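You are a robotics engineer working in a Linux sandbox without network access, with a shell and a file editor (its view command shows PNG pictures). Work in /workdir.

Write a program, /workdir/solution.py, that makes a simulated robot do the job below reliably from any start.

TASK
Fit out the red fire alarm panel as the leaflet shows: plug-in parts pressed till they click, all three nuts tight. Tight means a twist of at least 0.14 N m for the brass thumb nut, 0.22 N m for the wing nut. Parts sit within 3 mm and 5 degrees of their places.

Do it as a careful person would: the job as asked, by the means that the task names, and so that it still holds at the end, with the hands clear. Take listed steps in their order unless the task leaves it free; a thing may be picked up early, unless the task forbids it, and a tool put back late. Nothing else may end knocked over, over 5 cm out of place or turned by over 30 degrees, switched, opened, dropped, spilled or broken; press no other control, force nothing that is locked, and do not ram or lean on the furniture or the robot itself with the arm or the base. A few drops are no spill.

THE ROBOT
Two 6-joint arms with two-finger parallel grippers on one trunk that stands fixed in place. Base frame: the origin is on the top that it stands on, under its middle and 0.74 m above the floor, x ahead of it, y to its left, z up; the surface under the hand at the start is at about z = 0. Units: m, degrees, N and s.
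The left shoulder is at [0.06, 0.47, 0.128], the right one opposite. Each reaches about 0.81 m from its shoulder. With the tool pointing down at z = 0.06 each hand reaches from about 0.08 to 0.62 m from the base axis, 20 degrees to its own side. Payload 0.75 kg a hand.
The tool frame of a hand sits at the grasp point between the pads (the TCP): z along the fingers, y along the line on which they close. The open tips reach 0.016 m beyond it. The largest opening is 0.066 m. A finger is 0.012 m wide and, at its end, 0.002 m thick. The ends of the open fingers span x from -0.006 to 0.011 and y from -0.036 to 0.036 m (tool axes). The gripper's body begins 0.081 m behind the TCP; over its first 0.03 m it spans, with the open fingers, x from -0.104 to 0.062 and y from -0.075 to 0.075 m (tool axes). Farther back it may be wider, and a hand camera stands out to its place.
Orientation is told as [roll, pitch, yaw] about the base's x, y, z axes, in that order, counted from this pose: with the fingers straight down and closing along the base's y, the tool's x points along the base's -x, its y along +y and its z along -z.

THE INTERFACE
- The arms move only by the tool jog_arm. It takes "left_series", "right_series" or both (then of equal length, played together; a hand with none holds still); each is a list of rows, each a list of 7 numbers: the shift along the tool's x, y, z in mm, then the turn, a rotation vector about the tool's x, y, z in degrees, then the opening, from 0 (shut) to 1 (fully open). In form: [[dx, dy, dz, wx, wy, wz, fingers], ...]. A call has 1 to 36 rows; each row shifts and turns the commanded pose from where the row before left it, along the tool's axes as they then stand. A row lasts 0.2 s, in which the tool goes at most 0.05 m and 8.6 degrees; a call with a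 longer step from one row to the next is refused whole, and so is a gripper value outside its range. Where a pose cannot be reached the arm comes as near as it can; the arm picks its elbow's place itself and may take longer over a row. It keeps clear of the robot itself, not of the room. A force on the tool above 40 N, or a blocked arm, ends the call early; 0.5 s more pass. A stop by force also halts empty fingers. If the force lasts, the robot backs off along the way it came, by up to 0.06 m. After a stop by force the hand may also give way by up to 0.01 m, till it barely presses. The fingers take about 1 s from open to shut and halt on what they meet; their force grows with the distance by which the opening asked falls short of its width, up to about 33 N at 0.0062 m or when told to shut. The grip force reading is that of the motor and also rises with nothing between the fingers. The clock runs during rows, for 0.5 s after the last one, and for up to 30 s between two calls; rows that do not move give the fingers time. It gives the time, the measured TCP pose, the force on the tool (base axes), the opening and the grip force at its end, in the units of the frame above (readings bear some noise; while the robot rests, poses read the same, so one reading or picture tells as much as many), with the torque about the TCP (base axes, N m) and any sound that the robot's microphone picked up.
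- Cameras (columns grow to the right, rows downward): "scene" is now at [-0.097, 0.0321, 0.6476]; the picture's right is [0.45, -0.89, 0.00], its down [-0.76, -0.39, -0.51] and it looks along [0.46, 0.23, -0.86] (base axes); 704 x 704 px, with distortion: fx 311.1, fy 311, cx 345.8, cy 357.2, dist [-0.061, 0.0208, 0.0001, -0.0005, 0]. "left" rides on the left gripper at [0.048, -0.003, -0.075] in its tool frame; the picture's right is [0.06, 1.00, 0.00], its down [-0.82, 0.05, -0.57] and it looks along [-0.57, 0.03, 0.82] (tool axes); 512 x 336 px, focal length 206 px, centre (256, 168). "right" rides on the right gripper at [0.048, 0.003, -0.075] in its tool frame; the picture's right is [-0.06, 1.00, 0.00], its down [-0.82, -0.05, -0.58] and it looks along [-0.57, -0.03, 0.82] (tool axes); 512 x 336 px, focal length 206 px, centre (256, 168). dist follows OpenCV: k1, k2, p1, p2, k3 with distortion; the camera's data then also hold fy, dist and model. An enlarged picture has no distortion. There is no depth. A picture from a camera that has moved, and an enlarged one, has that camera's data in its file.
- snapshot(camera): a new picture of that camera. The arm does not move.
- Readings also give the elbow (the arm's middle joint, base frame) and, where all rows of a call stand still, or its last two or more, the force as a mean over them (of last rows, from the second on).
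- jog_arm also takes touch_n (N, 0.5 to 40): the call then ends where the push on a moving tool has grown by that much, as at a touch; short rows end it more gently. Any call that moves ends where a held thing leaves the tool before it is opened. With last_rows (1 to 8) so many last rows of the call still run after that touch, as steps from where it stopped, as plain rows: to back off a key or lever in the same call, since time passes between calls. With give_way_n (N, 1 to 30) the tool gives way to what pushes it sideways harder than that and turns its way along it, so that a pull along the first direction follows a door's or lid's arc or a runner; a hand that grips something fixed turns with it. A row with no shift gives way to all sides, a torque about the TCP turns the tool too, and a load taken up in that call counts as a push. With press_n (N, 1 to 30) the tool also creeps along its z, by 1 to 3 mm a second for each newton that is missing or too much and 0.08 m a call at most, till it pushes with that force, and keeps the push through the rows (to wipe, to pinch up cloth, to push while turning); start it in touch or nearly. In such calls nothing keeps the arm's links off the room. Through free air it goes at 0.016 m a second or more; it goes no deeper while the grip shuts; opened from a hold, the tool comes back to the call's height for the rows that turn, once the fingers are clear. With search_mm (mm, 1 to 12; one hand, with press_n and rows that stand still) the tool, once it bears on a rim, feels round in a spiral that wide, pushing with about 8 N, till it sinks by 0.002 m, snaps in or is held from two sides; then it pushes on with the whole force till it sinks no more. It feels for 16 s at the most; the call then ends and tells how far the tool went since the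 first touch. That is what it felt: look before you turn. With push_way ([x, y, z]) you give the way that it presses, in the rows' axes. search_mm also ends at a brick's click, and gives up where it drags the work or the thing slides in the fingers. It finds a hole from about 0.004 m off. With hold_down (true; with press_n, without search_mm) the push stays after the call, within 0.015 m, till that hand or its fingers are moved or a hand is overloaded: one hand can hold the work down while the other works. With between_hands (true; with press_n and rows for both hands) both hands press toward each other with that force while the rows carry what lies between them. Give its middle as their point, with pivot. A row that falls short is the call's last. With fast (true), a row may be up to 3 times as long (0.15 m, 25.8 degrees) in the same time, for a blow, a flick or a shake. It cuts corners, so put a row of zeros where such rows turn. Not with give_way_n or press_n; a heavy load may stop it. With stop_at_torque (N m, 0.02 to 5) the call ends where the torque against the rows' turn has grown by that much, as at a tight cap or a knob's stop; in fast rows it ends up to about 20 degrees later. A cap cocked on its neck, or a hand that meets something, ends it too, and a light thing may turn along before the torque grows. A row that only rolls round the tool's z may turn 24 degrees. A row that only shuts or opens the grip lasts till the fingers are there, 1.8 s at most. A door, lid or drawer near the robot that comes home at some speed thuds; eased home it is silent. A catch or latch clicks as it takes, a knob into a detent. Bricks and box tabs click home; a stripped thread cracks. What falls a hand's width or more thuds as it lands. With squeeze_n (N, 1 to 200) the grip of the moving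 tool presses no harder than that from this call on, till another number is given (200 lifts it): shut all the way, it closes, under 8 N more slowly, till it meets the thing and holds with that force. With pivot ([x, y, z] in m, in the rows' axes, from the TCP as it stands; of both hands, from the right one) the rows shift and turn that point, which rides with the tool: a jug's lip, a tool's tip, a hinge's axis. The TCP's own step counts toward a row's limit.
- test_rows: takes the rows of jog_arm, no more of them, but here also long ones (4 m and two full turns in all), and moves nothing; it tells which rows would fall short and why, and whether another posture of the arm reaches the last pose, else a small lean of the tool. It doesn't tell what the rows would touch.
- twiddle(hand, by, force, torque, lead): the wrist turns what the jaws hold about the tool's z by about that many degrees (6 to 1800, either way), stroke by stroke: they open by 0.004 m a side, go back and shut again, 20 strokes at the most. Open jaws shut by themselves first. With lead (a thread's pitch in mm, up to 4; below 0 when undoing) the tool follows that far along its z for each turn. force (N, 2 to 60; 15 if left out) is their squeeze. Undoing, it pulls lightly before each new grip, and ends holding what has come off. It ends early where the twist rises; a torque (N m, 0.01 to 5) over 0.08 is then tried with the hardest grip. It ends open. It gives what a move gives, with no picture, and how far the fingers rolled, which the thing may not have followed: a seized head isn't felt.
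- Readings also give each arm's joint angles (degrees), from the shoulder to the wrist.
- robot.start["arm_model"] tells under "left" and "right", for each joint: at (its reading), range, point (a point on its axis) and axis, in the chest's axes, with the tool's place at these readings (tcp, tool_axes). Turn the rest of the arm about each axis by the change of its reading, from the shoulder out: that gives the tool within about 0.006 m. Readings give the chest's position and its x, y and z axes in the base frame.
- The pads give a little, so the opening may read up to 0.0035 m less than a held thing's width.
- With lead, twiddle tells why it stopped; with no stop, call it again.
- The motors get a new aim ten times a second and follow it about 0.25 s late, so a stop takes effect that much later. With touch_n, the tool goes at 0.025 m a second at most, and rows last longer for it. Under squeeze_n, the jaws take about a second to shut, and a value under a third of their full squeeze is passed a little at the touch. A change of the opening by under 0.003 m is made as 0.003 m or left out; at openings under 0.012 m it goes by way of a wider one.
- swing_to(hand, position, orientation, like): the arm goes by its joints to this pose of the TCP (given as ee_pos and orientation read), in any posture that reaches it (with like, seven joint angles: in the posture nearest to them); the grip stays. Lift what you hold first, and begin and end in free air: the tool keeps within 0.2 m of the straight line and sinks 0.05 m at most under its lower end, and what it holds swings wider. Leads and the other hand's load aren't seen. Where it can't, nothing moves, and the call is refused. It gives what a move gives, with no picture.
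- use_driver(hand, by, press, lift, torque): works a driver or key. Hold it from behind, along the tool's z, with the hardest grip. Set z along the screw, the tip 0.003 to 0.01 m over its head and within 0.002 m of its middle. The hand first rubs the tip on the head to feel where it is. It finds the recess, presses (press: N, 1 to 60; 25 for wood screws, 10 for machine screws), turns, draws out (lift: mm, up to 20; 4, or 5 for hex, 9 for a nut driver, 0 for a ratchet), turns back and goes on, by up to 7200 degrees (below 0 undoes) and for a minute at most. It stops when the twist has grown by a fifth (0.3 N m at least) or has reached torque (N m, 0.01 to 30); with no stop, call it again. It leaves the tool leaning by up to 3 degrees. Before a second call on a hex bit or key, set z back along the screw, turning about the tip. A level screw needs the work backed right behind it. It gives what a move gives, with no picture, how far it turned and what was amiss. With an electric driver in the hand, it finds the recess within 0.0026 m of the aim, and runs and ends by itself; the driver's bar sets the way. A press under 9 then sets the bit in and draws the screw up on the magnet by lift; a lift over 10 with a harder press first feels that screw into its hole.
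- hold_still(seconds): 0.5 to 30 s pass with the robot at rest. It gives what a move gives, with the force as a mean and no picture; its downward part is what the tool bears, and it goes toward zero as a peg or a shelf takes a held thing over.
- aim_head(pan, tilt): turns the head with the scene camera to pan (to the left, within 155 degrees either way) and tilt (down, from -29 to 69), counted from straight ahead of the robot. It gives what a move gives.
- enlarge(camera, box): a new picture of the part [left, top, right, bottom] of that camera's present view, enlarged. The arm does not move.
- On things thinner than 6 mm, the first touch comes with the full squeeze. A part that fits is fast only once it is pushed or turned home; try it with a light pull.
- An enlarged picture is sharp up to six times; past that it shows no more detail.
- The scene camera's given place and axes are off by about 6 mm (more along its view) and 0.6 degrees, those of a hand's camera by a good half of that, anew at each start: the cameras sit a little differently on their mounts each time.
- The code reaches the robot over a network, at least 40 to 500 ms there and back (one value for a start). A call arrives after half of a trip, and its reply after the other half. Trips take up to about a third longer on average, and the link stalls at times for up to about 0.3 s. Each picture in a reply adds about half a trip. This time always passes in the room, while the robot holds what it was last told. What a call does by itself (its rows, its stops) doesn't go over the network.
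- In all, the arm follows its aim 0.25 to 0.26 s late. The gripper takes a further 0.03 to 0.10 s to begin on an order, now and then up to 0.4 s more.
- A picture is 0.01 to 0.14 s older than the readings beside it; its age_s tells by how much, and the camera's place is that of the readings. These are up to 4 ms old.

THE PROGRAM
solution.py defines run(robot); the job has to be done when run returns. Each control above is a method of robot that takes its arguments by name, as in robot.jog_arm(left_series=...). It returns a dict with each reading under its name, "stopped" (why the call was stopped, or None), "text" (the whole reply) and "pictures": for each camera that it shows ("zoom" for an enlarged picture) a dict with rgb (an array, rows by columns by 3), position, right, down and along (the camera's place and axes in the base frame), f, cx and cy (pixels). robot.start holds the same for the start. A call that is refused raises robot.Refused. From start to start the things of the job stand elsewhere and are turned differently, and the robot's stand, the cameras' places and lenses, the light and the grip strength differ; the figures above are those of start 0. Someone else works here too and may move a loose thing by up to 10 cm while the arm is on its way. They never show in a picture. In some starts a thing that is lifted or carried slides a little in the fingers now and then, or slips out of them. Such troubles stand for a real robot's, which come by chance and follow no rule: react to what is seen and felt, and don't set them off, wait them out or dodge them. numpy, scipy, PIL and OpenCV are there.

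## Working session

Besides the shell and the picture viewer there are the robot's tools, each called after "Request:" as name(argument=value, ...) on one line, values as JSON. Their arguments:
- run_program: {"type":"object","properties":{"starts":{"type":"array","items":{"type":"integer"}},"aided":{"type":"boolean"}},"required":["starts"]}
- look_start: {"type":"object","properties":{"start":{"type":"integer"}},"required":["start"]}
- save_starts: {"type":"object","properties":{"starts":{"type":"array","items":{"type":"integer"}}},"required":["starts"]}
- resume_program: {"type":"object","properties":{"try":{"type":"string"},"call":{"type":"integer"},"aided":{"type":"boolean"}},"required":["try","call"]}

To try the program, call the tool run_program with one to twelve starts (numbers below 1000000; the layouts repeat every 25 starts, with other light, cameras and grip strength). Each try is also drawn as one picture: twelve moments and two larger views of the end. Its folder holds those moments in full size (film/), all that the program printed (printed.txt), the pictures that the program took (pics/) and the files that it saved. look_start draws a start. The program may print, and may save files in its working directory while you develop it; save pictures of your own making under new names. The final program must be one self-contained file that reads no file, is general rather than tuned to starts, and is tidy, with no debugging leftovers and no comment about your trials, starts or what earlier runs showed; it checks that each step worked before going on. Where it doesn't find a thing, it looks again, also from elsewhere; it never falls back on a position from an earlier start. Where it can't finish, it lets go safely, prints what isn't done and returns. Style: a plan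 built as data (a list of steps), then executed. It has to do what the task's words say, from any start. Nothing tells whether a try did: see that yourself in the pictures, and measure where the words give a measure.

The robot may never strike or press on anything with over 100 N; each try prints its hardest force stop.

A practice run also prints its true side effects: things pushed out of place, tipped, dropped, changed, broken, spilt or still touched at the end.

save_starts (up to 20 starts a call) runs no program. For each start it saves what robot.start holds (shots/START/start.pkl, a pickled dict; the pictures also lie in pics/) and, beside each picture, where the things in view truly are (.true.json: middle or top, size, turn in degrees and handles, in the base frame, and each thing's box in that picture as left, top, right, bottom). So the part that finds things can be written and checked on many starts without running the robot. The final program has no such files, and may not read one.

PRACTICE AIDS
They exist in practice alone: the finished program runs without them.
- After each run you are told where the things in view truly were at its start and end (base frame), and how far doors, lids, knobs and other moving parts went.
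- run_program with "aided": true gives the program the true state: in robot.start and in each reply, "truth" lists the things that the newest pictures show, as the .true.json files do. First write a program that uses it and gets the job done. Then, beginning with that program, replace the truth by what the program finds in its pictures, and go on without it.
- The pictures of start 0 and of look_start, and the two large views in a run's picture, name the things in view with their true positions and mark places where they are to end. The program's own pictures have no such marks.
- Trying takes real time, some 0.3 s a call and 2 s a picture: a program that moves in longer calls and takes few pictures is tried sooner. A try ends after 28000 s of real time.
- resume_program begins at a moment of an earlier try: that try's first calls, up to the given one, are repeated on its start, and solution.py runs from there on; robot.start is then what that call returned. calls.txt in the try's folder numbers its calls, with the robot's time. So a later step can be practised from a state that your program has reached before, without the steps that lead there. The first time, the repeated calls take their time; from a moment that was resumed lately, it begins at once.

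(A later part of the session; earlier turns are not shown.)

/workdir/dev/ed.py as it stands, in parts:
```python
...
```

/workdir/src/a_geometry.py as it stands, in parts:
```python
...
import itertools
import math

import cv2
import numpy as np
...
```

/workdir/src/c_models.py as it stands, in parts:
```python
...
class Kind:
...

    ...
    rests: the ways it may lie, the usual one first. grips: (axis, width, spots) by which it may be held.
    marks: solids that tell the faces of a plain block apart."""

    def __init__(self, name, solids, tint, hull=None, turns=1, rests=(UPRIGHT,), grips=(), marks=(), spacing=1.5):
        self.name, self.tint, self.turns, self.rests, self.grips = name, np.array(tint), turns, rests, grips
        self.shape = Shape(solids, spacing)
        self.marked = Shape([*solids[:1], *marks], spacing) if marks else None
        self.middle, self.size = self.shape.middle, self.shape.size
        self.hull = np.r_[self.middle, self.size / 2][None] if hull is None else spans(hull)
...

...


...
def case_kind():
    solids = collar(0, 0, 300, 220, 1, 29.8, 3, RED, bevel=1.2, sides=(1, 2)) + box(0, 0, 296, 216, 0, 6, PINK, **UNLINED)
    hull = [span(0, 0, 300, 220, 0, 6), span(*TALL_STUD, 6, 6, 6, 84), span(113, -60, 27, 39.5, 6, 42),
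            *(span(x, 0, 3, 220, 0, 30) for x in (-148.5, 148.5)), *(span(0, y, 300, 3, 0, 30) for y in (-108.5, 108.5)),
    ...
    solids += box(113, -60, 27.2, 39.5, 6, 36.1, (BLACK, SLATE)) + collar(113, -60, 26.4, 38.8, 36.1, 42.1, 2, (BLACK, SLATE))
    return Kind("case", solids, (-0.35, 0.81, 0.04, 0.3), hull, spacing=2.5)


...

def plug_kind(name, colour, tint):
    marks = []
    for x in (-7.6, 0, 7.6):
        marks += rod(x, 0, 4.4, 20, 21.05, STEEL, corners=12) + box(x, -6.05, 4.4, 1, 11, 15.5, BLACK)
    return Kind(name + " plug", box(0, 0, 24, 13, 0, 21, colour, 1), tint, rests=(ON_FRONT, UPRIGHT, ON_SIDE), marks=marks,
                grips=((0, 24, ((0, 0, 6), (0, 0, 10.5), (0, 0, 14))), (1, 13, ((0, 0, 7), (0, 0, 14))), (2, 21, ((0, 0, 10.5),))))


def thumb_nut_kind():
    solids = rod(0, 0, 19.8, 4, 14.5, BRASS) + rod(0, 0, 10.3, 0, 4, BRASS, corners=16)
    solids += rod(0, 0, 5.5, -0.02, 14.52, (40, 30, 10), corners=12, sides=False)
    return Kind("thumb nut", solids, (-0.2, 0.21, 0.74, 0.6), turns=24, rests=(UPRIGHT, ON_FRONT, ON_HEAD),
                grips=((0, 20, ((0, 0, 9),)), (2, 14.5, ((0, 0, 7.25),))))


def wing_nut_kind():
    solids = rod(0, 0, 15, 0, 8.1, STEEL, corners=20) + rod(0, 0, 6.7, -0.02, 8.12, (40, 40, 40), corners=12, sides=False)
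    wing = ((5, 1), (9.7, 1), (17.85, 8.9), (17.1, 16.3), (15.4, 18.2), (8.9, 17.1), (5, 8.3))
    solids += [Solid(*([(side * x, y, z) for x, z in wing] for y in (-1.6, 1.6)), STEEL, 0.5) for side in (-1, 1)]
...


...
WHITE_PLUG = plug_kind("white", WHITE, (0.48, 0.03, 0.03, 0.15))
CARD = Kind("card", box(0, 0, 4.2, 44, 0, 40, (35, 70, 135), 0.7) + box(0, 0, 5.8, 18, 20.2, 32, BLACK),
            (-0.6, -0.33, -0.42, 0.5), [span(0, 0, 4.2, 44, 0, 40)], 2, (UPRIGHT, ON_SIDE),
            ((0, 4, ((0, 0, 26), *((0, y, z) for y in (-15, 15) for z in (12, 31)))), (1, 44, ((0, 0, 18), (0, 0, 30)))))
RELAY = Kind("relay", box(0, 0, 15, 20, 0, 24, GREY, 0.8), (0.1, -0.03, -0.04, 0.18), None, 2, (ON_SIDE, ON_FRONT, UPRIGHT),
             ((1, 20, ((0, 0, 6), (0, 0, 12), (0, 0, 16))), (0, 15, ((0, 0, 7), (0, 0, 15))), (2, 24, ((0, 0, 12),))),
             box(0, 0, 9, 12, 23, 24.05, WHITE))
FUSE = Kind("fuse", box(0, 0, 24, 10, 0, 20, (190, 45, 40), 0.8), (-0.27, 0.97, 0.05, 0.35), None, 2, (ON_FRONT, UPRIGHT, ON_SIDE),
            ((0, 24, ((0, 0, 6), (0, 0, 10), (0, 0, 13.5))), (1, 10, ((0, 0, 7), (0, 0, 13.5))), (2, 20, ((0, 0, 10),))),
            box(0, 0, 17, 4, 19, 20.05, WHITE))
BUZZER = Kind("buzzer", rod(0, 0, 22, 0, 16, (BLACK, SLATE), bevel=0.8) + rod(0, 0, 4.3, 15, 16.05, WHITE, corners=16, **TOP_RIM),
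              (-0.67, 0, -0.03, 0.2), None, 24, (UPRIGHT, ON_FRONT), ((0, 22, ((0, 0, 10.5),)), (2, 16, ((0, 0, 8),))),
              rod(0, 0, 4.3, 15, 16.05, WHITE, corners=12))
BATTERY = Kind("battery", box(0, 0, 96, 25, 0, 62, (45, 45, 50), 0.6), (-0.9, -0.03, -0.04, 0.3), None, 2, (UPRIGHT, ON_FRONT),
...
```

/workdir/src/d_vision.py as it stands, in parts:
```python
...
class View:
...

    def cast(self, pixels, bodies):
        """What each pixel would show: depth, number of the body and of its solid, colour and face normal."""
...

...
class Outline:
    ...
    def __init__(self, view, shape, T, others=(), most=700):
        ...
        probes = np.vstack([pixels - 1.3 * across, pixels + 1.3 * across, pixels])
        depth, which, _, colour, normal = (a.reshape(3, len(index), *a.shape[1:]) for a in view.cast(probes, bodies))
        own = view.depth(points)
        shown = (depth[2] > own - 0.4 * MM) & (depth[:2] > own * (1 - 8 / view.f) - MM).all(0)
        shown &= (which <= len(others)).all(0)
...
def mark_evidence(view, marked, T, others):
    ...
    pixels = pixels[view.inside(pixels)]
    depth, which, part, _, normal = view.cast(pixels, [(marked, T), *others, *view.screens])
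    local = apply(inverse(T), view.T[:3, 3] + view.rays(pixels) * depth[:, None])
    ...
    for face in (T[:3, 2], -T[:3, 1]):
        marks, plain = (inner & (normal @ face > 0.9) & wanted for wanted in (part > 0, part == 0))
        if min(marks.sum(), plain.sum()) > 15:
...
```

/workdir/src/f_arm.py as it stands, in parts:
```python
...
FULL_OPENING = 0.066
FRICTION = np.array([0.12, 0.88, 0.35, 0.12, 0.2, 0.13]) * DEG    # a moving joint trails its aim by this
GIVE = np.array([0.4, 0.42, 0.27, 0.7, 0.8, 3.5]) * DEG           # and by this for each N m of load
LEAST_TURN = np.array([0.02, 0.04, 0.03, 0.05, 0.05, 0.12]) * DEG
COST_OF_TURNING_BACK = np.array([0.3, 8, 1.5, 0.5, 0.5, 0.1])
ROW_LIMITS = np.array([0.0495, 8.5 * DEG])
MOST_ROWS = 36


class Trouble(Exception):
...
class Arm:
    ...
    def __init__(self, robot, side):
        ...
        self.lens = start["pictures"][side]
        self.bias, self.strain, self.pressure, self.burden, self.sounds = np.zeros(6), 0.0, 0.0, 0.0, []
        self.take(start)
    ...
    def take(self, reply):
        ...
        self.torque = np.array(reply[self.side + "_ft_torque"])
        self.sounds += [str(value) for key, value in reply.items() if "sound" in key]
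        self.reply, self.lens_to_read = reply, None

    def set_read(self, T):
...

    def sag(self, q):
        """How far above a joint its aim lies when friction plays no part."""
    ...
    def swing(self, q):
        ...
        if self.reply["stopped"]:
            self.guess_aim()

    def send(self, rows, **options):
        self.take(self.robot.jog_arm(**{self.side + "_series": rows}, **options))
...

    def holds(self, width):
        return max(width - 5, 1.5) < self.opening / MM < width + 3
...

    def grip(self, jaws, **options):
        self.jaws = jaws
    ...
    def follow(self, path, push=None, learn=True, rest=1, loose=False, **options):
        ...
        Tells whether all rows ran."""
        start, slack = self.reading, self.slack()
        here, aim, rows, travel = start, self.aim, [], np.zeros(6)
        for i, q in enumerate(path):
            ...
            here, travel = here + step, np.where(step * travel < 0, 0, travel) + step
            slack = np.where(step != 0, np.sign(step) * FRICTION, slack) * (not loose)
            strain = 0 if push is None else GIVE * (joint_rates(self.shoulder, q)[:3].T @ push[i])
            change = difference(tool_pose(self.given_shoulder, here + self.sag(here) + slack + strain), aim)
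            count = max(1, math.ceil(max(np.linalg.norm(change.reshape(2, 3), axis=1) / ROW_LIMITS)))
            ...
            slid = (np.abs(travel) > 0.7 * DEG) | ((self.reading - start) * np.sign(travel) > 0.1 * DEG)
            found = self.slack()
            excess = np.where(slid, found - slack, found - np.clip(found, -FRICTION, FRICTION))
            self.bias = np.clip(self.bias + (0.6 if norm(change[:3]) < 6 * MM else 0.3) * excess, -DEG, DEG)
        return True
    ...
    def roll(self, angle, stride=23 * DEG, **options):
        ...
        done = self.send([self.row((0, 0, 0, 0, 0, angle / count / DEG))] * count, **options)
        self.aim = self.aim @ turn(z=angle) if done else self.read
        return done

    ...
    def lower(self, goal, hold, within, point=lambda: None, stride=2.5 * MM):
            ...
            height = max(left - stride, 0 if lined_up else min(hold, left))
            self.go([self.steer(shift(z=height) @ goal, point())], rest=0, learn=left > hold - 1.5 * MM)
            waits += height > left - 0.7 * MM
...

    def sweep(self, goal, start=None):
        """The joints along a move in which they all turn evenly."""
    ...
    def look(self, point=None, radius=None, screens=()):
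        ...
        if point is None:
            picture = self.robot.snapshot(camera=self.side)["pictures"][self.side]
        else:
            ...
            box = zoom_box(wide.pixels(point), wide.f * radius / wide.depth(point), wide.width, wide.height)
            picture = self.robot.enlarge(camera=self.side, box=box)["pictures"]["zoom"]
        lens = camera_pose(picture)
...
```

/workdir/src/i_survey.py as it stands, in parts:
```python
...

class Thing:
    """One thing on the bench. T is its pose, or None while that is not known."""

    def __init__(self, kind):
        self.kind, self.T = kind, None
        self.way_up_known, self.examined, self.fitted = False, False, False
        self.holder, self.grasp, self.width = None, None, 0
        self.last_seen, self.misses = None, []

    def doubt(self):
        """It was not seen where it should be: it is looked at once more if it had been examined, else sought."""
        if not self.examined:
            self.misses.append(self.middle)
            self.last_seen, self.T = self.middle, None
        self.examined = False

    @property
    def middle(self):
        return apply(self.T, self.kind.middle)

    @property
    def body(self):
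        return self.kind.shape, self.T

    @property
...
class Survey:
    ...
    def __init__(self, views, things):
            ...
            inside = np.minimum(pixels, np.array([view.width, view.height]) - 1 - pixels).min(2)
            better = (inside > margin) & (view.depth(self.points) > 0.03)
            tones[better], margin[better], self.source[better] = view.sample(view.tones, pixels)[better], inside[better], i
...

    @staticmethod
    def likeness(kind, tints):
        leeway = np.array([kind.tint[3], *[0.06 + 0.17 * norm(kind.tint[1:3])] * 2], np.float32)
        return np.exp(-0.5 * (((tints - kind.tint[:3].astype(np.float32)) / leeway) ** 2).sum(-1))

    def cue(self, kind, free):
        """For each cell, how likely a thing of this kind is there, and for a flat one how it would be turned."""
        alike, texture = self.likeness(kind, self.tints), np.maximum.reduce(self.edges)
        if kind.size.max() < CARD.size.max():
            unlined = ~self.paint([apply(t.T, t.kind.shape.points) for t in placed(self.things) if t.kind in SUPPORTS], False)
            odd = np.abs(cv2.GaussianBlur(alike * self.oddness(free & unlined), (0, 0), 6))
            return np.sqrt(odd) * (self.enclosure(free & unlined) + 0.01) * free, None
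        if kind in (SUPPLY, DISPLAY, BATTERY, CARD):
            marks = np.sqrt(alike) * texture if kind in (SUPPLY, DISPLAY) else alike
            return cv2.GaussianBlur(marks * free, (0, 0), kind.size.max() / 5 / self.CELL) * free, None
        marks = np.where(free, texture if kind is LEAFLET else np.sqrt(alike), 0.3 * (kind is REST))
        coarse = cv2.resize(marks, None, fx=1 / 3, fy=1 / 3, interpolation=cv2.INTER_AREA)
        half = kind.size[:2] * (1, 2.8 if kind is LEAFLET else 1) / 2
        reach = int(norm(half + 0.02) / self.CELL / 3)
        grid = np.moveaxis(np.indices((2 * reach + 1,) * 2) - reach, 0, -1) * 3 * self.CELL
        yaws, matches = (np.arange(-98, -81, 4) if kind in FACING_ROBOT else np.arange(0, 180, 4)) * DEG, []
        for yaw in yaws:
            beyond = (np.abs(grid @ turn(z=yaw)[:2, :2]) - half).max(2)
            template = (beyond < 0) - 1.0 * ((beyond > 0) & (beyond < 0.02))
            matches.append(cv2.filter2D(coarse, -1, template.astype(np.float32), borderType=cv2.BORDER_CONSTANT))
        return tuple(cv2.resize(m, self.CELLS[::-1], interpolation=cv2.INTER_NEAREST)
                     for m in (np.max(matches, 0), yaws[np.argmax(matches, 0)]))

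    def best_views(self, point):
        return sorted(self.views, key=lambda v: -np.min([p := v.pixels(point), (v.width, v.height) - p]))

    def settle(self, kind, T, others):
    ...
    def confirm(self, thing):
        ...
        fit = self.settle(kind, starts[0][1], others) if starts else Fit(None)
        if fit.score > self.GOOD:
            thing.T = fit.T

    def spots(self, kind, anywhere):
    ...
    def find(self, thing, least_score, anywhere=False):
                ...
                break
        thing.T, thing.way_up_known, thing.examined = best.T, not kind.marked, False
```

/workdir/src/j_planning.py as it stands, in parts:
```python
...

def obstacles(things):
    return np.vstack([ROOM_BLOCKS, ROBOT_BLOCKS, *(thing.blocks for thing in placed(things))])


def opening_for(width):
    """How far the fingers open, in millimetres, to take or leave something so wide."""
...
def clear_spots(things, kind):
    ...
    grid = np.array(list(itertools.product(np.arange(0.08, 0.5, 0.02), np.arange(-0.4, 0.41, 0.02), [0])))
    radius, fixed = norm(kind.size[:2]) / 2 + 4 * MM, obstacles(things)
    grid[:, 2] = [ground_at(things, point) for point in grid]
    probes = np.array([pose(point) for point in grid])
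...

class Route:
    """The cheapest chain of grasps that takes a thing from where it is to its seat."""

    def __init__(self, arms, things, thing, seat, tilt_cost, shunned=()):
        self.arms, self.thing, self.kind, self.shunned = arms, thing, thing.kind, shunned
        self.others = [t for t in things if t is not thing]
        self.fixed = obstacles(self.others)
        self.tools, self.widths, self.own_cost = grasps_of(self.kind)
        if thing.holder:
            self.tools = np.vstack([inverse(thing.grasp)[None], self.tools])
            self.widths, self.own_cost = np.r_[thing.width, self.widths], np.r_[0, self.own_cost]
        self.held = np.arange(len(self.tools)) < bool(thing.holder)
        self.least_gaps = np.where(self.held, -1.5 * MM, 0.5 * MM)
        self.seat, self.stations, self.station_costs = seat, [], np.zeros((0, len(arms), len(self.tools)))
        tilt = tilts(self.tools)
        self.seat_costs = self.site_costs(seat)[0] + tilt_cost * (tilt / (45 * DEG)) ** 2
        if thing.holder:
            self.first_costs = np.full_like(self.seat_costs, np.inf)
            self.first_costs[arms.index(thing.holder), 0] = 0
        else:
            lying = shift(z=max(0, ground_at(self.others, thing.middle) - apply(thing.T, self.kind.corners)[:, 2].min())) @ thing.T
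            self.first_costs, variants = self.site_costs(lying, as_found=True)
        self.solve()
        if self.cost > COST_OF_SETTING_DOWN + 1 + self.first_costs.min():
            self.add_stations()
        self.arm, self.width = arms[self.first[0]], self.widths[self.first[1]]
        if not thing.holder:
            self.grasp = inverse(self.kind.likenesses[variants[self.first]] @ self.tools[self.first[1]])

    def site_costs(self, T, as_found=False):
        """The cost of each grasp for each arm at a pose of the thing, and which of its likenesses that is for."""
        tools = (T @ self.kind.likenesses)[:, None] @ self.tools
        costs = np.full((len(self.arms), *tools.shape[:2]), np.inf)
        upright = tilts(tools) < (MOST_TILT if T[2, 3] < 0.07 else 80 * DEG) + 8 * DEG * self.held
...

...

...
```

View /workdir/tmp/a.jpg

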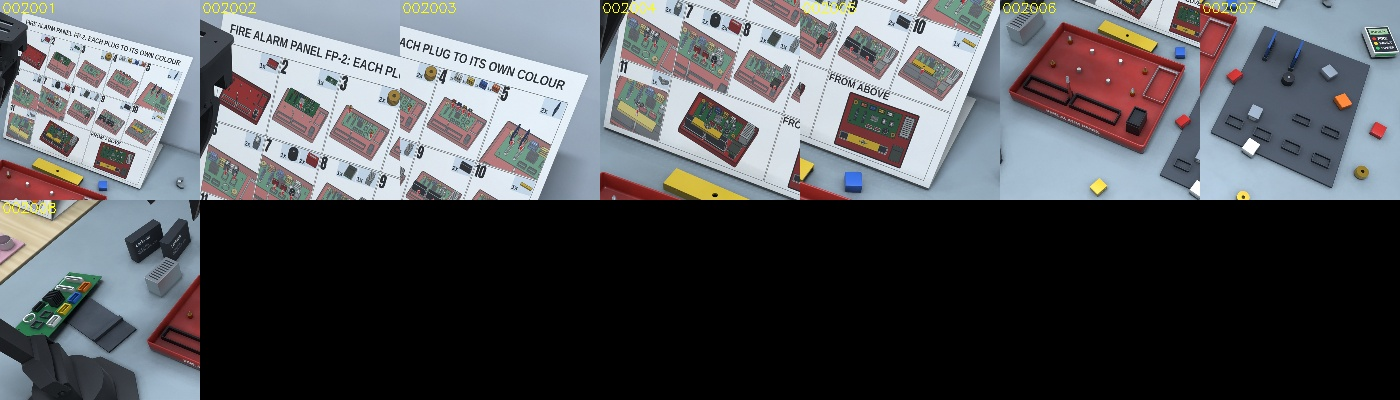

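```bash
cd /workdir && cp -r src tmp/src_016 && cat > tmp/ed1.py <<'E'
exec(open('dev/ed.py').read())
# ---- vision
sub('d','''        depth, which, _, colour, normal = (a.reshape(3, len(index), *a.shape[1:]) for a in view.cast(probes, bodies))
        own = view.depth(points)
''','''        depth, which, part, colour, normal = (a.reshape(3, len(index), *a.shape[1:]) for a in view.cast(probes, bodies))
        own = view.depth(points)
        depth = np.where((which == 0) & (part == shape.owner[index]), own, depth)
''')
sub('d','''    depth, which, part, _, normal = view.cast(pixels, [(marked, T), *others, *view.screens])''',
'''    depth, which, part, colour, normal = view.cast(pixels, [(marked, T), *others, *view.screens])
    odd = (part > 0) & (colour != marked.colours[0, 0]).any(1)''')
sub('d','for wanted in (part > 0, part == 0))','for wanted in (odd, part == 0))')
sub('d','''    def cast(self, pixels, bodies):''','''    def screened(self, pixels):
        """Which of these pixels lie behind a screen."""
        mask = np.zeros((self.height, self.width), np.uint8)
        for shape, T in self.screens:
            for solid in shape.solids:
                cv2.fillConvexPoly(mask, cv2.convexHull(self.pixels(apply(T, solid.corners)).astype(np.int32)), 1)
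        return self.sample(cv2.dilate(mask, np.ones((9, 9))), pixels) > 0

    def cast(self, pixels, bodies):''')
# ---- models
sub('c','''    marks: solids that tell the faces of a plain block apart."""

    def __init__(self, name, solids, tint, hull=None, turns=1, rests=(UPRIGHT,), grips=(), marks=(), spacing=1.5):''',
'''    marks: solids that tell the faces of a plain block apart. close: its solids for close views, if they differ."""

    def __init__(self, name, solids, tint, hull=None, turns=1, rests=(UPRIGHT,), grips=(), marks=(), close=(), spacing=1.5):''')
sub('c','''        self.shape = Shape(solids, spacing)
        self.marked = Shape([*solids[:1], *marks], spacing) if marks else None
''','''        self.shape, self.marked = Shape(solids, spacing), bool(marks)
        self.close = Shape([*(close or solids), *marks], spacing) if marks or close else self.shape
''')
sub('c','''    solids = collar(0, 0, 300, 220, 1, 29.8, 3, RED, bevel=1.2, sides=(1, 2)) + box(0, 0, 296, 216, 0, 6, PINK, **UNLINED)
''','''    rim, faint_rim = (collar(0, 0, 300, 220, 1, 29.8, 3, RED, bevel=1.2, sides=sides) for sides in ((1, 2), False))
    solids = box(0, 0, 296, 216, 0, 6, PINK, **UNLINED)
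''')
sub('c','''Kind("case", solids, (-0.35, 0.81, 0.04, 0.3), hull, spacing=2.5)''','''Kind("case", rim + solids, (-0.35, 0.81, 0.04, 0.3), hull, close=faint_rim + solids, spacing=2.5)''')
between('c','def plug_kind','def wing_nut_kind','''def plug_kind(name, colour, tint):
    keyed = box(0, 0, 24, 13, 3, 21, colour, 0.8) + box(0, 1.22, 24, 10.55, 0, 4, colour, 0.5, rims=(True, False))
    marks = []
    for x in (-7.5, 0, 7.5):
        marks += rod(x, 0, 4.6, 20, 21.05, (150, 150, 150), corners=12, **TOP_RIM) + box(x, -6.05, 4.8, 1, 11.5, 17.2, (45, 40, 42))
    return Kind(name + " plug", box(0, 0, 24, 13, 0, 21, colour, 1), tint, rests=(ON_FRONT, UPRIGHT, ON_SIDE), marks=marks, close=keyed,
                grips=((0, 24, ((0, 0, 6), (0, 0, 10.5), (0, 0, 14))), (1, 13, ((0, 0, 7), (0, 0, 14))), (2, 21, ((0, 0, 10.5),))))


def thumb_nut_kind():
    solids = rod(0, 0, 19.9, 3.9, 14, BRASS) + rod(0, 0, 12, 0, 3.9, BRASS, corners=16)
    solids += rod(0, 0, 5.7, 13, 14.02, (40, 30, 10), corners=12, **TOP_RIM)
    solids += rod(0, 0, 7.6, -0.02, 1, (90, 65, 20), corners=12, rims=(True, False), sides=False)
    return Kind("thumb nut", solids, (-0.2, 0.21, 0.74, 0.6), turns=24, rests=(UPRIGHT, ON_FRONT, ON_HEAD),
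                grips=((0, 20, ((0, 0, 9),)), (2, 14, ((0, 0, 7),))))


''')
sub('c','''CARD = Kind("card", box(0, 0, 4.2, 44, 0, 40, (35, 70, 135), 0.7) + box(0, 0, 5.8, 18, 20.2, 32, BLACK),
''','''CARD = Kind("card", box(0, 0, 4.3, 44, 0, 40, (35, 70, 135), 0.7) + box(0, 0, 6, 18, 19, 33, BLACK)
            + box(0, 0, 4.4, 38, 0.7, 7.6, (150, 120, 40)),
''')
sub('c','box(0, 0, 15, 20, 0, 24, GREY, 0.8)','box(0, 0, 15.3, 20, 0, 24, GREY, 0.8)')
sub('c','box(0, 0, 9, 12, 23, 24.05, WHITE))','box(0, 0, 8.1, 12.2, 23, 24.05, (200, 195, 180), **TOP_RIM))')
sub('c','box(0, 0, 17, 4, 19, 20.05, WHITE))','box(0, 0, 16.4, 3.8, 19, 20.05, (170, 170, 170), **TOP_RIM))')
sub('c','''              rod(0, 0, 4.3, 15, 16.05, WHITE, corners=12))''','''              rod(0, 0, 4.3, 15, 16.05, WHITE, corners=12, **TOP_RIM), rod(0, 0, 22, 0, 16, (BLACK, SLATE), bevel=0.8))''')
# ---- survey
between('i','class Thing:','    @property\n    def middle','''class Thing:
    """One thing on the bench. T is its pose, or None while that is not known.

    While a hand holds it, grasp is its pose in the tool's frame, and gripped that pose as it was planned."""

    def __init__(self, kind):
        self.kind, self.T = kind, None
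        self.votes, self.examined, self.fitted, self.secured = None, False, False, False
        self.holder, self.grasp, self.gripped, self.width, self.askew = None, None, None, 0, False
        self.last_seen, self.misses = None, []

    def doubt(self):
        """It was not seen where it should be: it is looked at once more if it had been examined, else sought."""
        if not self.examined:
            self.misses.append(self.middle)
            self.last_seen, self.T = self.T, None
        self.examined = False

    @property
    def shape(self):
        """A block's marks count once it is known which way up it is."""
        return self.kind.shape if self.kind.marked and self.votes is None else self.kind.close

''')
sub('i','return self.kind.shape, self.T','return self.shape, self.T')
sub('i','better = (inside > margin) & (view.depth(self.points) > 0.03)','better = (inside > margin) & (view.depth(self.points) > 0.03) & ~view.screened(pixels)')
sub('i','thing.T, thing.way_up_known, thing.examined = best.T, not kind.marked, False','thing.T, thing.votes, thing.examined = best.T, None, False')
sub('i','''        if fit.score > self.GOOD:
            thing.T = fit.T
''','''        thing.T, thing.last_seen = fit.T if fit.score > self.GOOD else None, T
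''')
# ---- arm
sub('f','''FRICTION = np.array([0.12, 0.88, 0.35, 0.12, 0.2, 0.13]) * DEG    # a moving joint trails its aim by this
GIVE = np.array([0.4, 0.42, 0.27, 0.7, 0.8, 3.5]) * DEG           # and by this for each N m of load
''','''FRICTION = np.array([0.13, 0.49, 0.36, 0.14, 0.2, 0.15]) * DEG    # a moving joint trails its aim by this,
FRICTION_BY_SAG = np.array([0, 0.455, 0, 0, 0, 0])                # by this share of its sag
GIVE = np.array([0.4, 0.42, 0.27, 0.7, 0.8, 3.5]) * DEG           # and by this for each N m of load
''')
sub('f','MOST_ROWS = 36\n','MOST_ROWS = 36\nHARDEST_PUSH = 37.0\n')
sub('f','self.bias, self.strain, self.pressure, self.burden, self.sounds = np.zeros(6), 0.0, 0.0, 0.0, []','self.bias, self.strain, self.pressure, self.clicked = np.zeros(6), 0.0, 0.0, False')
sub('f','''        self.sounds += [str(value) for key, value in reply.items() if "sound" in key]
        self.reply, self.lens_to_read = reply, None
''','''        self.reply, self.lens_to_read = self.listen(reply), None

    def listen(self, reply):
        """Notes a part's snapping home, and its popping out again."""
        for sound in re.findall("snap|click|pop", " ".join(str(value) for key, value in reply.items() if "hear" in key)):
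            self.clicked = sound != "pop"
        return reply
''')
sub('a','import math\n','import math\nimport re\n')
between('f','    def sag(self, q):','    def send(','''    @staticmethod
    def sag(q):
        """How far above a joint its aim lies when friction plays no part."""
        upper_arm, forearm, hand = np.sin([q[1] + 0.2, q[1] + q[2], q[1] + q[2] + q[4]])
        return np.array([0, -0.51 - 1.08 * upper_arm - 0.19 * forearm - 0.14 * hand, -0.41 * forearm, 0, 0, 0]) * DEG

    def friction(self, q):
        return FRICTION + FRICTION_BY_SAG * np.abs(self.sag(q))

    def slack(self):
        return joint_angles(self.given_shoulder, self.aim) - self.reading - self.sag(self.reading) - self.bias - self.strain

    def lose_aim(self):
        """After a call that has moved the commanded pose by itself."""
        self.aim, self.aim_known, self.strain, self.pressure = self.read, False, 0.0, 0.0

    def swing(self, q):
        """Goes to joints that are near by, after which the commanded pose is known exactly."""
        aim = tool_pose(self.given_shoulder, q - self.zeros + self.sag(q))
        angles = Rotation.from_matrix(aim[:3, :3] @ TOOL_DOWN).as_euler("xyz", degrees=True)
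        like = np.insert(q * ((-1, 1, 1, -1, 1, -1) if self.side == "left" else 1) / DEG, 2, 0)
        try:
            self.take(self.robot.swing_to(hand=self.side, position=aim[:3, 3].tolist(), orientation=angles.tolist(),
                                          like=like.tolist()))
        except self.robot.Refused:
            return
        self.aim, self.aim_known, self.bias, self.strain, self.pressure = aim, True, np.zeros(6), 0.0, 0.0
        if self.reply["stopped"]:
            self.lose_aim()

''')
sub('f','''            self.guess_aim()
            return False''','''            self.lose_aim()
            return False''')
between('f','    def holds(self, width):','    def grip(','''    def holds(self, width, leeway=5):
        return max(width - leeway, 1.5) < self.opening / MM < width + 3

''')
sub('f','''        start, slack = self.reading, self.slack()
        here, aim''','''        if not self.aim_known:
            self.swing(self.joints)
        start, slack = self.reading, self.slack()
        here, aim''')
sub('f','np.sign(step) * FRICTION, slack)','np.sign(step) * self.friction(here), slack)')
sub('f','here + self.sag(here) + slack + strain)','here + self.sag(here) + self.bias + slack + strain)')
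sub('f','''            found = self.slack()
            excess = np.where(slid, found - slack, found - np.clip(found, -FRICTION, FRICTION))
''','''            found, friction = self.slack(), self.friction(here)
            excess = np.where(slid, found - slack, found - np.clip(found, -friction, friction))
''')
sub('f','''        self.aim = self.aim @ turn(z=angle) if done else self.read
''','''        self.aim, self.aim_known = self.aim @ turn(z=angle) if done else self.read, True
''')
sub('f','rest=0, learn=left > hold - 1.5 * MM)','rest=0, learn=height > hold - 0.5 * MM)')
sub('f','''    def sweep(self, goal, start=None):''','''    def touch_down(self, most):
        """Sinks till the tool meets something, by so much at the most."""
        while most > 0 and not self.clicked:
            sunk = self.press(2, 2.5 * MM)
            most = most - sunk if sunk > 0.6 * MM else 0

    def press_home(self):
        """Bears down ever harder till there is a click, the arm is near its limit or the tool slips on."""
        floor = self.tool[2, 3] - 5 * MM
        while not self.clicked and max(norm(self.force) + 1, self.pressure) < HARDEST_PUSH and self.tool[2, 3] > floor:
            self.press(self.pressure + np.clip(0.7 * (HARDEST_PUSH - norm(self.force)), 1, 5), MM)

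    def feel_round(self):
        """Feels in a spiral for the hole that the held thing has missed."""
        self.send([self.row()] * 2, press_n=8, search_mm=3, push_way=(-self.read[2, :3]).tolist())
        self.swing(self.joints)

    def sweep(self, goal, start=None):''')
sub('f','picture = self.robot.snapshot(camera=self.side)["pictures"][self.side]','picture = self.listen(self.robot.snapshot(camera=self.side))["pictures"][self.side]')
sub('f','picture = self.robot.enlarge(camera=self.side, box=box)["pictures"]["zoom"]','picture = self.listen(self.robot.enlarge(camera=self.side, box=box))["pictures"]["zoom"]')
E
python3 tmp/ed1.py && grep -n "sag\|burden\|marked\|way_up" src/g_calibration.py src/i_survey.py | cut -c1-140; sed -n '/^class Head/,/^class Calibration/p' src/g_calibration.py
```

```text
src/i_survey.py:33:        return self.kind.shape if self.kind.marked and self.votes is None else self.kind.close
src/i_survey.py:194:            whole = 360 / max(kind.turns if abs(rest[2, 2]) > 0.9 else 1, 2 if kind.marked or kind in FACING_ROBOT else 
class Head:
    ERRORS = np.r_[[5 * MM, 5 * MM, 8 * MM], [0.6 * DEG] * 3]

    def __init__(self, robot):
        self.robot = robot
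        self.errors = np.zeros(6)
        self.lens, self.facing = robot.start["pictures"]["scene"], None

    def set_errors(self, errors):
        self.errors = errors

    def camera(self, reading):
        return reading @ nudged(np.eye(4), self.errors)

    def error_rates(self, reading, point):
        return lever(point - self.camera(reading)[:3, 3]) @ np.kron(np.eye(2), reading[:3, :3])

    def face(self, pan, tilt=52):
        if self.facing != (pan, tilt):
            self.robot.aim_head(pan=pan, tilt=tilt)
            self.lens, self.facing = self.robot.snapshot(camera="scene")["pictures"]["scene"], (pan, tilt)

    def look(self, point, radius):
        """An enlarged picture of what lies so far round a point."""
        wide = View(self.lens, self.camera(camera_pose(self.lens)))
        flat = (wide.pixels(point) - wide.centre) / wide.f
        k1, k2 = (*self.lens.get("dist", ()), 0, 0)[:2]
        pixel = wide.centre + wide.f * flat * (1 + k1 * (flat @ flat) + k2 * (flat @ flat) ** 2)
        box = zoom_box(pixel, wide.f * radius / wide.depth(point), wide.width, wide.height)
        picture = self.robot.enlarge(camera="scene", box=box)["pictures"]["zoom"]
        view = View(picture, self.camera(camera_pose(picture)))
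        view.reading = camera_pose(picture)
        return view

    def survey(self):
        """Pictures that cover the bench."""
        views = []
        for pan, columns in ((45, (0.66, 0.38)), (5, (0.12, -0.12)), (-30, (-0.38,))):
            self.face(pan)
            views += [self.look(np.array([x, y, 0]), 0.22) for y in columns for x in (0.16, 0.48)]
        return views


class Calibration:
```

```bash
cd /workdir && cat > tmp/ed2.py <<'E'
exec(open('dev/ed.py').read())
sub('f','''        self.aim, self.aim_known = self.aim @ turn(z=angle) if done else self.read, True
''','''        self.aim = self.aim @ turn(z=angle * done)
''')
sub('j','''def obstacles(things):
    return np.vstack([ROOM_BLOCKS, ROBOT_BLOCKS, *(thing.blocks for thing in placed(things))])
''','''def obstacles(things):
    """A thing that is out of sight counts where it was last seen."""
    lost = [blocks(t.last_seen, t.kind.hull) for t in things if t.T is None and t.last_seen is not None]
    return np.vstack([ROOM_BLOCKS, ROBOT_BLOCKS, *(thing.blocks for thing in placed(things)), *lost])
''')
sub('j','''    radius, fixed = norm(kind.size[:2]) / 2 + 4 * MM, obstacles(things)
''','''    whole_case = [blocks(t.T, spans([span(0, 0, 300, 220, 0, 30)])) for t in placed(things) if t.kind is CASE]
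    radius, fixed = norm(kind.size[:2]) / 2 + 4 * MM, np.vstack([obstacles(things), *whole_case])
''')
between('j','class Route:','class Wrench:','''class Route:
    """The cheapest chain of grasps that takes a thing from where it is to its seat or, with no seat, out of the way.

    With askew, it may begin with a grasp that is not square to the thing's faces and serves only to fetch it."""

    def __init__(self, arms, things, thing, seat=None, tilt_cost=0, shunned=(), askew=False):
        self.arms, self.thing, self.kind, self.shunned = arms, thing, thing.kind, shunned
        self.others = [t for t in things if t is not thing]
        self.fixed = obstacles(self.others)
        self.tools, self.widths, self.own_cost = grasps_of(self.kind)
        self.skewed = np.zeros(len(self.tools), bool)
        lying = shift(z=max(0, ground_at(self.others, thing.middle) - apply(thing.T, self.kind.corners)[:, 2].min())) @ thing.T
        if thing.holder:
            self.add_grasps(inverse(thing.grasp)[None], [thing.width], [0], thing.askew)
        elif askew:
            self.add_skewed_grasps(lying)
        self.held = np.arange(len(self.tools)) < bool(thing.holder)
        self.least_gaps = np.where(self.held, -1.5 * MM, 0.5 * MM)
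        self.seat, self.stations, self.station_costs = seat, [], np.zeros((0, len(arms), len(self.tools)))
        self.seat_costs = np.full((len(arms), len(self.tools)), np.inf)
        if thing.holder:
            self.first_costs = self.seat_costs.copy()
            self.first_costs[arms.index(thing.holder), 0] = 0
        else:
            self.first_costs, variants = self.site_costs(lying, as_found=True)
        if seat is not None:
            self.seat_costs = self.site_costs(seat)[0] + np.where(self.skewed, np.inf, tilt_cost * (tilts(self.tools) / (45 * DEG)) ** 2)
        self.solve()
        if self.cost > COST_OF_SETTING_DOWN + 1 + self.first_costs.min():
            self.add_stations()
        self.arm, self.width, self.askew = arms[self.first[0]], self.widths[self.first[1]], self.skewed[self.first[1]]
        if not thing.holder:
            self.grasp = inverse(self.kind.likenesses[variants[self.first]] @ self.tools[self.first[1]])

    def add_grasps(self, tools, widths, costs, skewed):
        self.tools, self.widths, self.own_cost = np.vstack([tools, self.tools]), np.r_[widths, self.widths], np.r_[costs, self.own_cost]
        self.skewed = np.r_[np.full(len(tools), skewed), self.skewed]

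    def add_skewed_grasps(self, T):
        pads, angles = pose((PAD_MIDDLE, 0, TIP - 2.5 * MM)), np.array(list(itertools.product((-30, -15, 0, 15, 30), repeat=2)))
        skews = np.array([pads @ turn(x=a * DEG) @ turn(z=b * DEG) @ inverse(pads) for a, b in angles])
        tools = (self.tools[:, None] @ skews).reshape(-1, 4, 4)
        costs = (self.own_cost[:, None] + 1 + np.linalg.norm(angles, axis=1) / 15).ravel()
        across = tools[:, :3, 1] @ self.kind.corners.T - (tools[:, :3, 1] * tools[:, :3, 3]).sum(1, keepdims=True)
        widths = 2 * np.ceil(np.abs(across).max(1) / MM)
        there = (T @ self.kind.likenesses)[:, None] @ tools
        reach = np.full(there.shape[:2], np.inf)
        usable = (tilts(there) < MOST_TILT) & (widths < 58)
        reach[usable] = np.min([reach_cost(arm, there[usable]) for arm in self.arms], 0)
        keep = np.argsort(reach.min(0) + costs)[:min(1200, np.isfinite(reach.min(0)).sum())]
        self.add_grasps(tools[keep], widths[keep], costs[keep], True)

    def turning_cost(self, T):
        """A thing that is held askew cannot be turned over."""
        return np.where(self.skewed & (T[2, :3] @ self.thing.T[2, :3] < 0.8), np.inf, 0)

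    def site_costs(self, T, as_found=False):
        """The cost of each grasp for each arm at a pose of the thing, and which of its likenesses that is for."""
        tools = (T @ self.kind.likenesses)[:, None] @ self.tools
        costs = np.full((len(self.arms), *tools.shape[:2]), np.inf)
        upright = tilts(tools) < (MOST_TILT if T[2, 3] < 0.07 else 80 * DEG) + 8 * DEG * self.held
        for cost, arm in zip(costs, self.arms):
            cost[upright] = reach_cost(arm, tools[upright])
            if as_found:
                cost[upright] += 0.15 * np.nan_to_num(np.abs(joint_angles(arm.shoulder, tools[upright]) - arm.joints)).max(1)
            for shunned_arm, tool in self.shunned:
                cost += 2.0 * (shunned_arm is arm) * (np.abs(tools - tool)[..., :3, :] * (1, 1, 1, 10) < 0.35).all((-1, -2))
        usable = np.isfinite(costs).any(0)
        grasp = np.nonzero(usable)[1]
        costs[:, usable] += crowding_cost(tools[usable], self.widths[grasp], self.fixed, self.least_gaps[grasp])
        return costs.min(1) + self.own_cost + self.turning_cost(T), costs.argmin(1)

    def add_stations(self):
        """Adds places to set the thing down; those that the route uses are then weighed with the things round them."""
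        kind, tables, spots = self.kind, [], clear_spots(self.others, self.kind)
        now = squared(self.thing.T)
        for rest in [UPRIGHT] + [now] * int(now[2, 2] < 0.5) + [ON_FRONT] * int(now[2, 2] < -0.5):
            lying = kind.resting(rest, 0, 0, 0)
            tools = (lying @ kind.likenesses)[:, None] @ self.tools
            variant, grasp = np.nonzero(tilts(tools) < MOST_TILT + 8 * DEG * self.held)
            low = crowding_cost(tools[variant, grasp], self.widths[grasp], ROOM_BLOCKS[:1], self.least_gaps[grasp], (0,))
            variant, grasp, low = (a[np.isfinite(low)] for a in (variant, grasp, low))
            for spot, yaw in itertools.product(spots, range(0, 360 // (kind.turns if rest is UPRIGHT else 1), 30)):
                place = pose(spot) @ turn(z=yaw * DEG)
                table = np.full(self.seat_costs.shape, np.inf)
                for row, arm in zip(table, self.arms):
                    np.minimum.at(row, grasp, reach_cost(arm, place @ tools[variant, grasp]) + low)
                self.stations.append(place @ lying)
                tables.append(table + self.own_cost + self.turning_cost(lying))
        if self.thing.holder and self.seat is None:
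            self.stations.append(self.thing.T)
            tables.append(self.site_costs(self.thing.T)[0] + 6)
        self.station_costs, weighed = np.array(tables).reshape(-1, *self.seat_costs.shape), set()
        for _ in range(40):
            unweighed = set(self.solve()) - weighed
            if not unweighed:
                break
            for i in unweighed:
                self.station_costs[i] += np.maximum(np.nan_to_num(self.site_costs(self.stations[i])[0], posinf=1e9)
                                                    - np.nan_to_num(self.station_costs[i], posinf=1e9), 0)
                self.station_costs[self.station_costs > 1e6] = np.inf
            weighed |= unweighed

    def solve(self):
        """Works back from the seat; gives the numbers of the stations on the best route."""
        holding, levels = self.seat_costs, []
        for _ in range(0 if not self.stations else 1 if self.seat is None else 2):
            onward = (self.station_costs + (0 if self.seat is None else holding)).reshape(len(self.stations), -1)
            via = self.station_costs + (onward.min(1) + COST_OF_SETTING_DOWN)[:, None, None]
            levels.append((np.where(via.min(0) < self.seat_costs, via.argmin(0), -1), onward.argmin(1)))
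            holding = np.minimum(self.seat_costs, via.min(0))
        total = self.first_costs + holding
        self.cost, self.first = total.min(), np.unravel_index(total.argmin(), total.shape)
        state, used = self.first, []
        for choice, onward in reversed(levels):
            if choice[state] < 0:
                break
            used.append(choice[state])
            state = np.unravel_index(onward[used[-1]], total.shape)
        self.station = self.stations[used[0]] if used else None
        return used

    def next_pose(self):
        """Where the held thing goes next, turned as suits the hand best."""
        T = self.seat if self.station is None else self.station
        return T @ self.kind.likenesses[self.site_costs(T)[1][self.first]]


''')
sub('j','''                self.station_costs[i] += np.maximum(np.nan_to_num(self.site_costs(self.stations[i])[0], posinf=1e9)
                                                    - np.nan_to_num(self.station_costs[i], posinf=1e9), 0)
                self.station_costs[self.station_costs > 1e6] = np.inf
''','''                self.station_costs[i] = np.maximum(self.station_costs[i], self.site_costs(self.stations[i])[0])
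''')
sub('j','''        self.nut, self.width = nut, nut.kind.grips[0][1]
        self.grasp = pose((0, 0, 7.5 * MM + TIP), TOOL_DOWN) @ shift(-1.5 * MM if nut.kind is WING_NUT else -0.7 * MM)
''','''        self.nut, (self.width, height, inset) = nut, (15, 3.2, 1.5) if nut.kind is WING_NUT else (20, 7.2, 0.7)
        self.grasp, self.sweep = pose((0, 0, height * MM + TIP), TOOL_DOWN) @ shift(-inset * MM), round(nut.kind.size[0] / MM)
''')
sub('j','crowding_cost(tools, np.full(len(tools), self.width), obstacles(others), MM, (0,))','crowding_cost(tools, np.full(len(tools), self.sweep), obstacles(others), MM, (0,))')
sub('j','''def viewpoint(arm, thing, others, near):''','''def fingertip_on(arms, others, thing):
    """The arm, and the pose of its tool, with which shut fingers bear on the middle of a seated thing's top."""
    top = thing.T @ shift(z=thing.kind.size[2])
    tools = np.array([top @ turn(z=yaw * DEG) @ turn(y=pitch * DEG) @ pose(axes=TOOL_DOWN) @ shift(-PAD_MIDDLE, 0, -TIP)
                      for yaw in range(0, 360, 15) for pitch in (0, -10, 10, -20, 20, -30, 30)])
    costs = np.array([reach_cost(arm, tools) for arm in arms]) + 10 * tilts(tools) ** 2
    costs += crowding_cost(tools, np.zeros(len(tools), int), obstacles(others))
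    if not np.isfinite(costs.min()):
        raise Trouble(f"the {thing.kind.name} cannot be pressed")
    arm, tool = np.unravel_index(costs.argmin(), costs.shape)
    return arms[arm], tools[tool]


def overlook(arm, point, things):
    """A pose of the tool from which its camera sees the bench round a point from above, or None."""
    tools = np.array([pose(point) @ turn(z=yaw * DEG) @ turn(y=pitch * DEG) @ pose(axes=TOOL_DOWN) @ shift(-0.03, 0, -0.15)
                      for yaw in range(0, 360, 15) for pitch in (-30, -15, 0, 15, 30)])
    cost = posture_cost(joint_angles(arm.shoulder, tools)) + 3 * tilts(tools)
    cost[clearance(blocks(tools, hand_boxes(0, 66) + np.r_[0, 0, 0, [0.015] * 3]), obstacles(things)) < 6 * MM] = np.inf
    return tools[cost.argmin()] if np.isfinite(cost.min()) else None


def viewpoint(arm, thing, others, near):''')
E
python3 tmp/ed2.py && cat dev/t_plan.py
```

```text
exec(open('/workdir/dev/lib.py').read())
KINDS={k.name:k for k in globals().values() if isinstance(k,Kind)}
class A:
    def __init__(s,side,y): s.side=side;s.shoulder=shift(.06,y,.128);s.joints=joint_angles(s.shoulder,pose((.24,y*1.06,.3),TOOL_DOWN))
B=lambda x,y:(x-20,y+43,18)
SEATS=[(BOARD,(-20,43,16)),*[(THUMB_NUT,(*s,18)) for s in STUDS],*zip((ORANGE_PLUG,BLUE_PLUG,YELLOW_PLUG,WHITE_PLUG),[B(x,36) for x in(-57,-19,19,57)]),(CARD,B(-76,-8)),(CARD,B(-42,-8)),(RELAY,B(42,2)),(RELAY,B(74,2)),
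 (BUZZER,B(60,-32)),(FUSE,B(-12,-36)),(FUSE,B(24,-36)),(DISPLAY,(113,-60,36)),(SUPPLY,(118,52,6)),(BATTERY,(-87,-62,6)),(BATTERY,(23,-62,6)),(STRAP,(-32,-62,59)),(WING_NUT,(-32,-62,71))]
arms=[A('L',.47),A('R',-.47)]
for k in sys.argv[1:]:
    things=[]
    for n,T in pickle.load(open(f'/workdir/tmp/found{k}.pkl','rb')): t=Thing(KINDS[n]);t.T=T;things.append(t)
    case=things[0].T;t0=time.time();s=f'{k} ({case[0,3]:.2f},{case[1,3]:.2f}): '
    for (kind,p),st in zip(SEATS,PLAN):
        seat=case@shift(*np.array(p)*MM);c=[t for t in things if t.kind is kind and not t.fitted and t.T is not None]
        if not c: s+=f'{kind.name[:4]} none; ';continue
        rs=[Route(arms,things,t,seat,st.tilt_cost) for t in c];r=min(rs,key=lambda r:r.cost)
        if np.isfinite(r.cost): s+=f'{kind.name[:4]} {"".join(arms[a].side for a,g in r.states)}{tilts(r.tools[r.states[-1][1]])/DEG:.0f}:{r.cost:.0f} '
        else: s+=f'{kind.name[:4]} !!!({r.first_costs.min():.0f},{r.seat_costs.min():.0f},{r.thing.middle.round(2)}) '
        r.thing.T=seat;r.thing.fitted=True
    print(s,f'{time.time()-t0:.0f}s')
```

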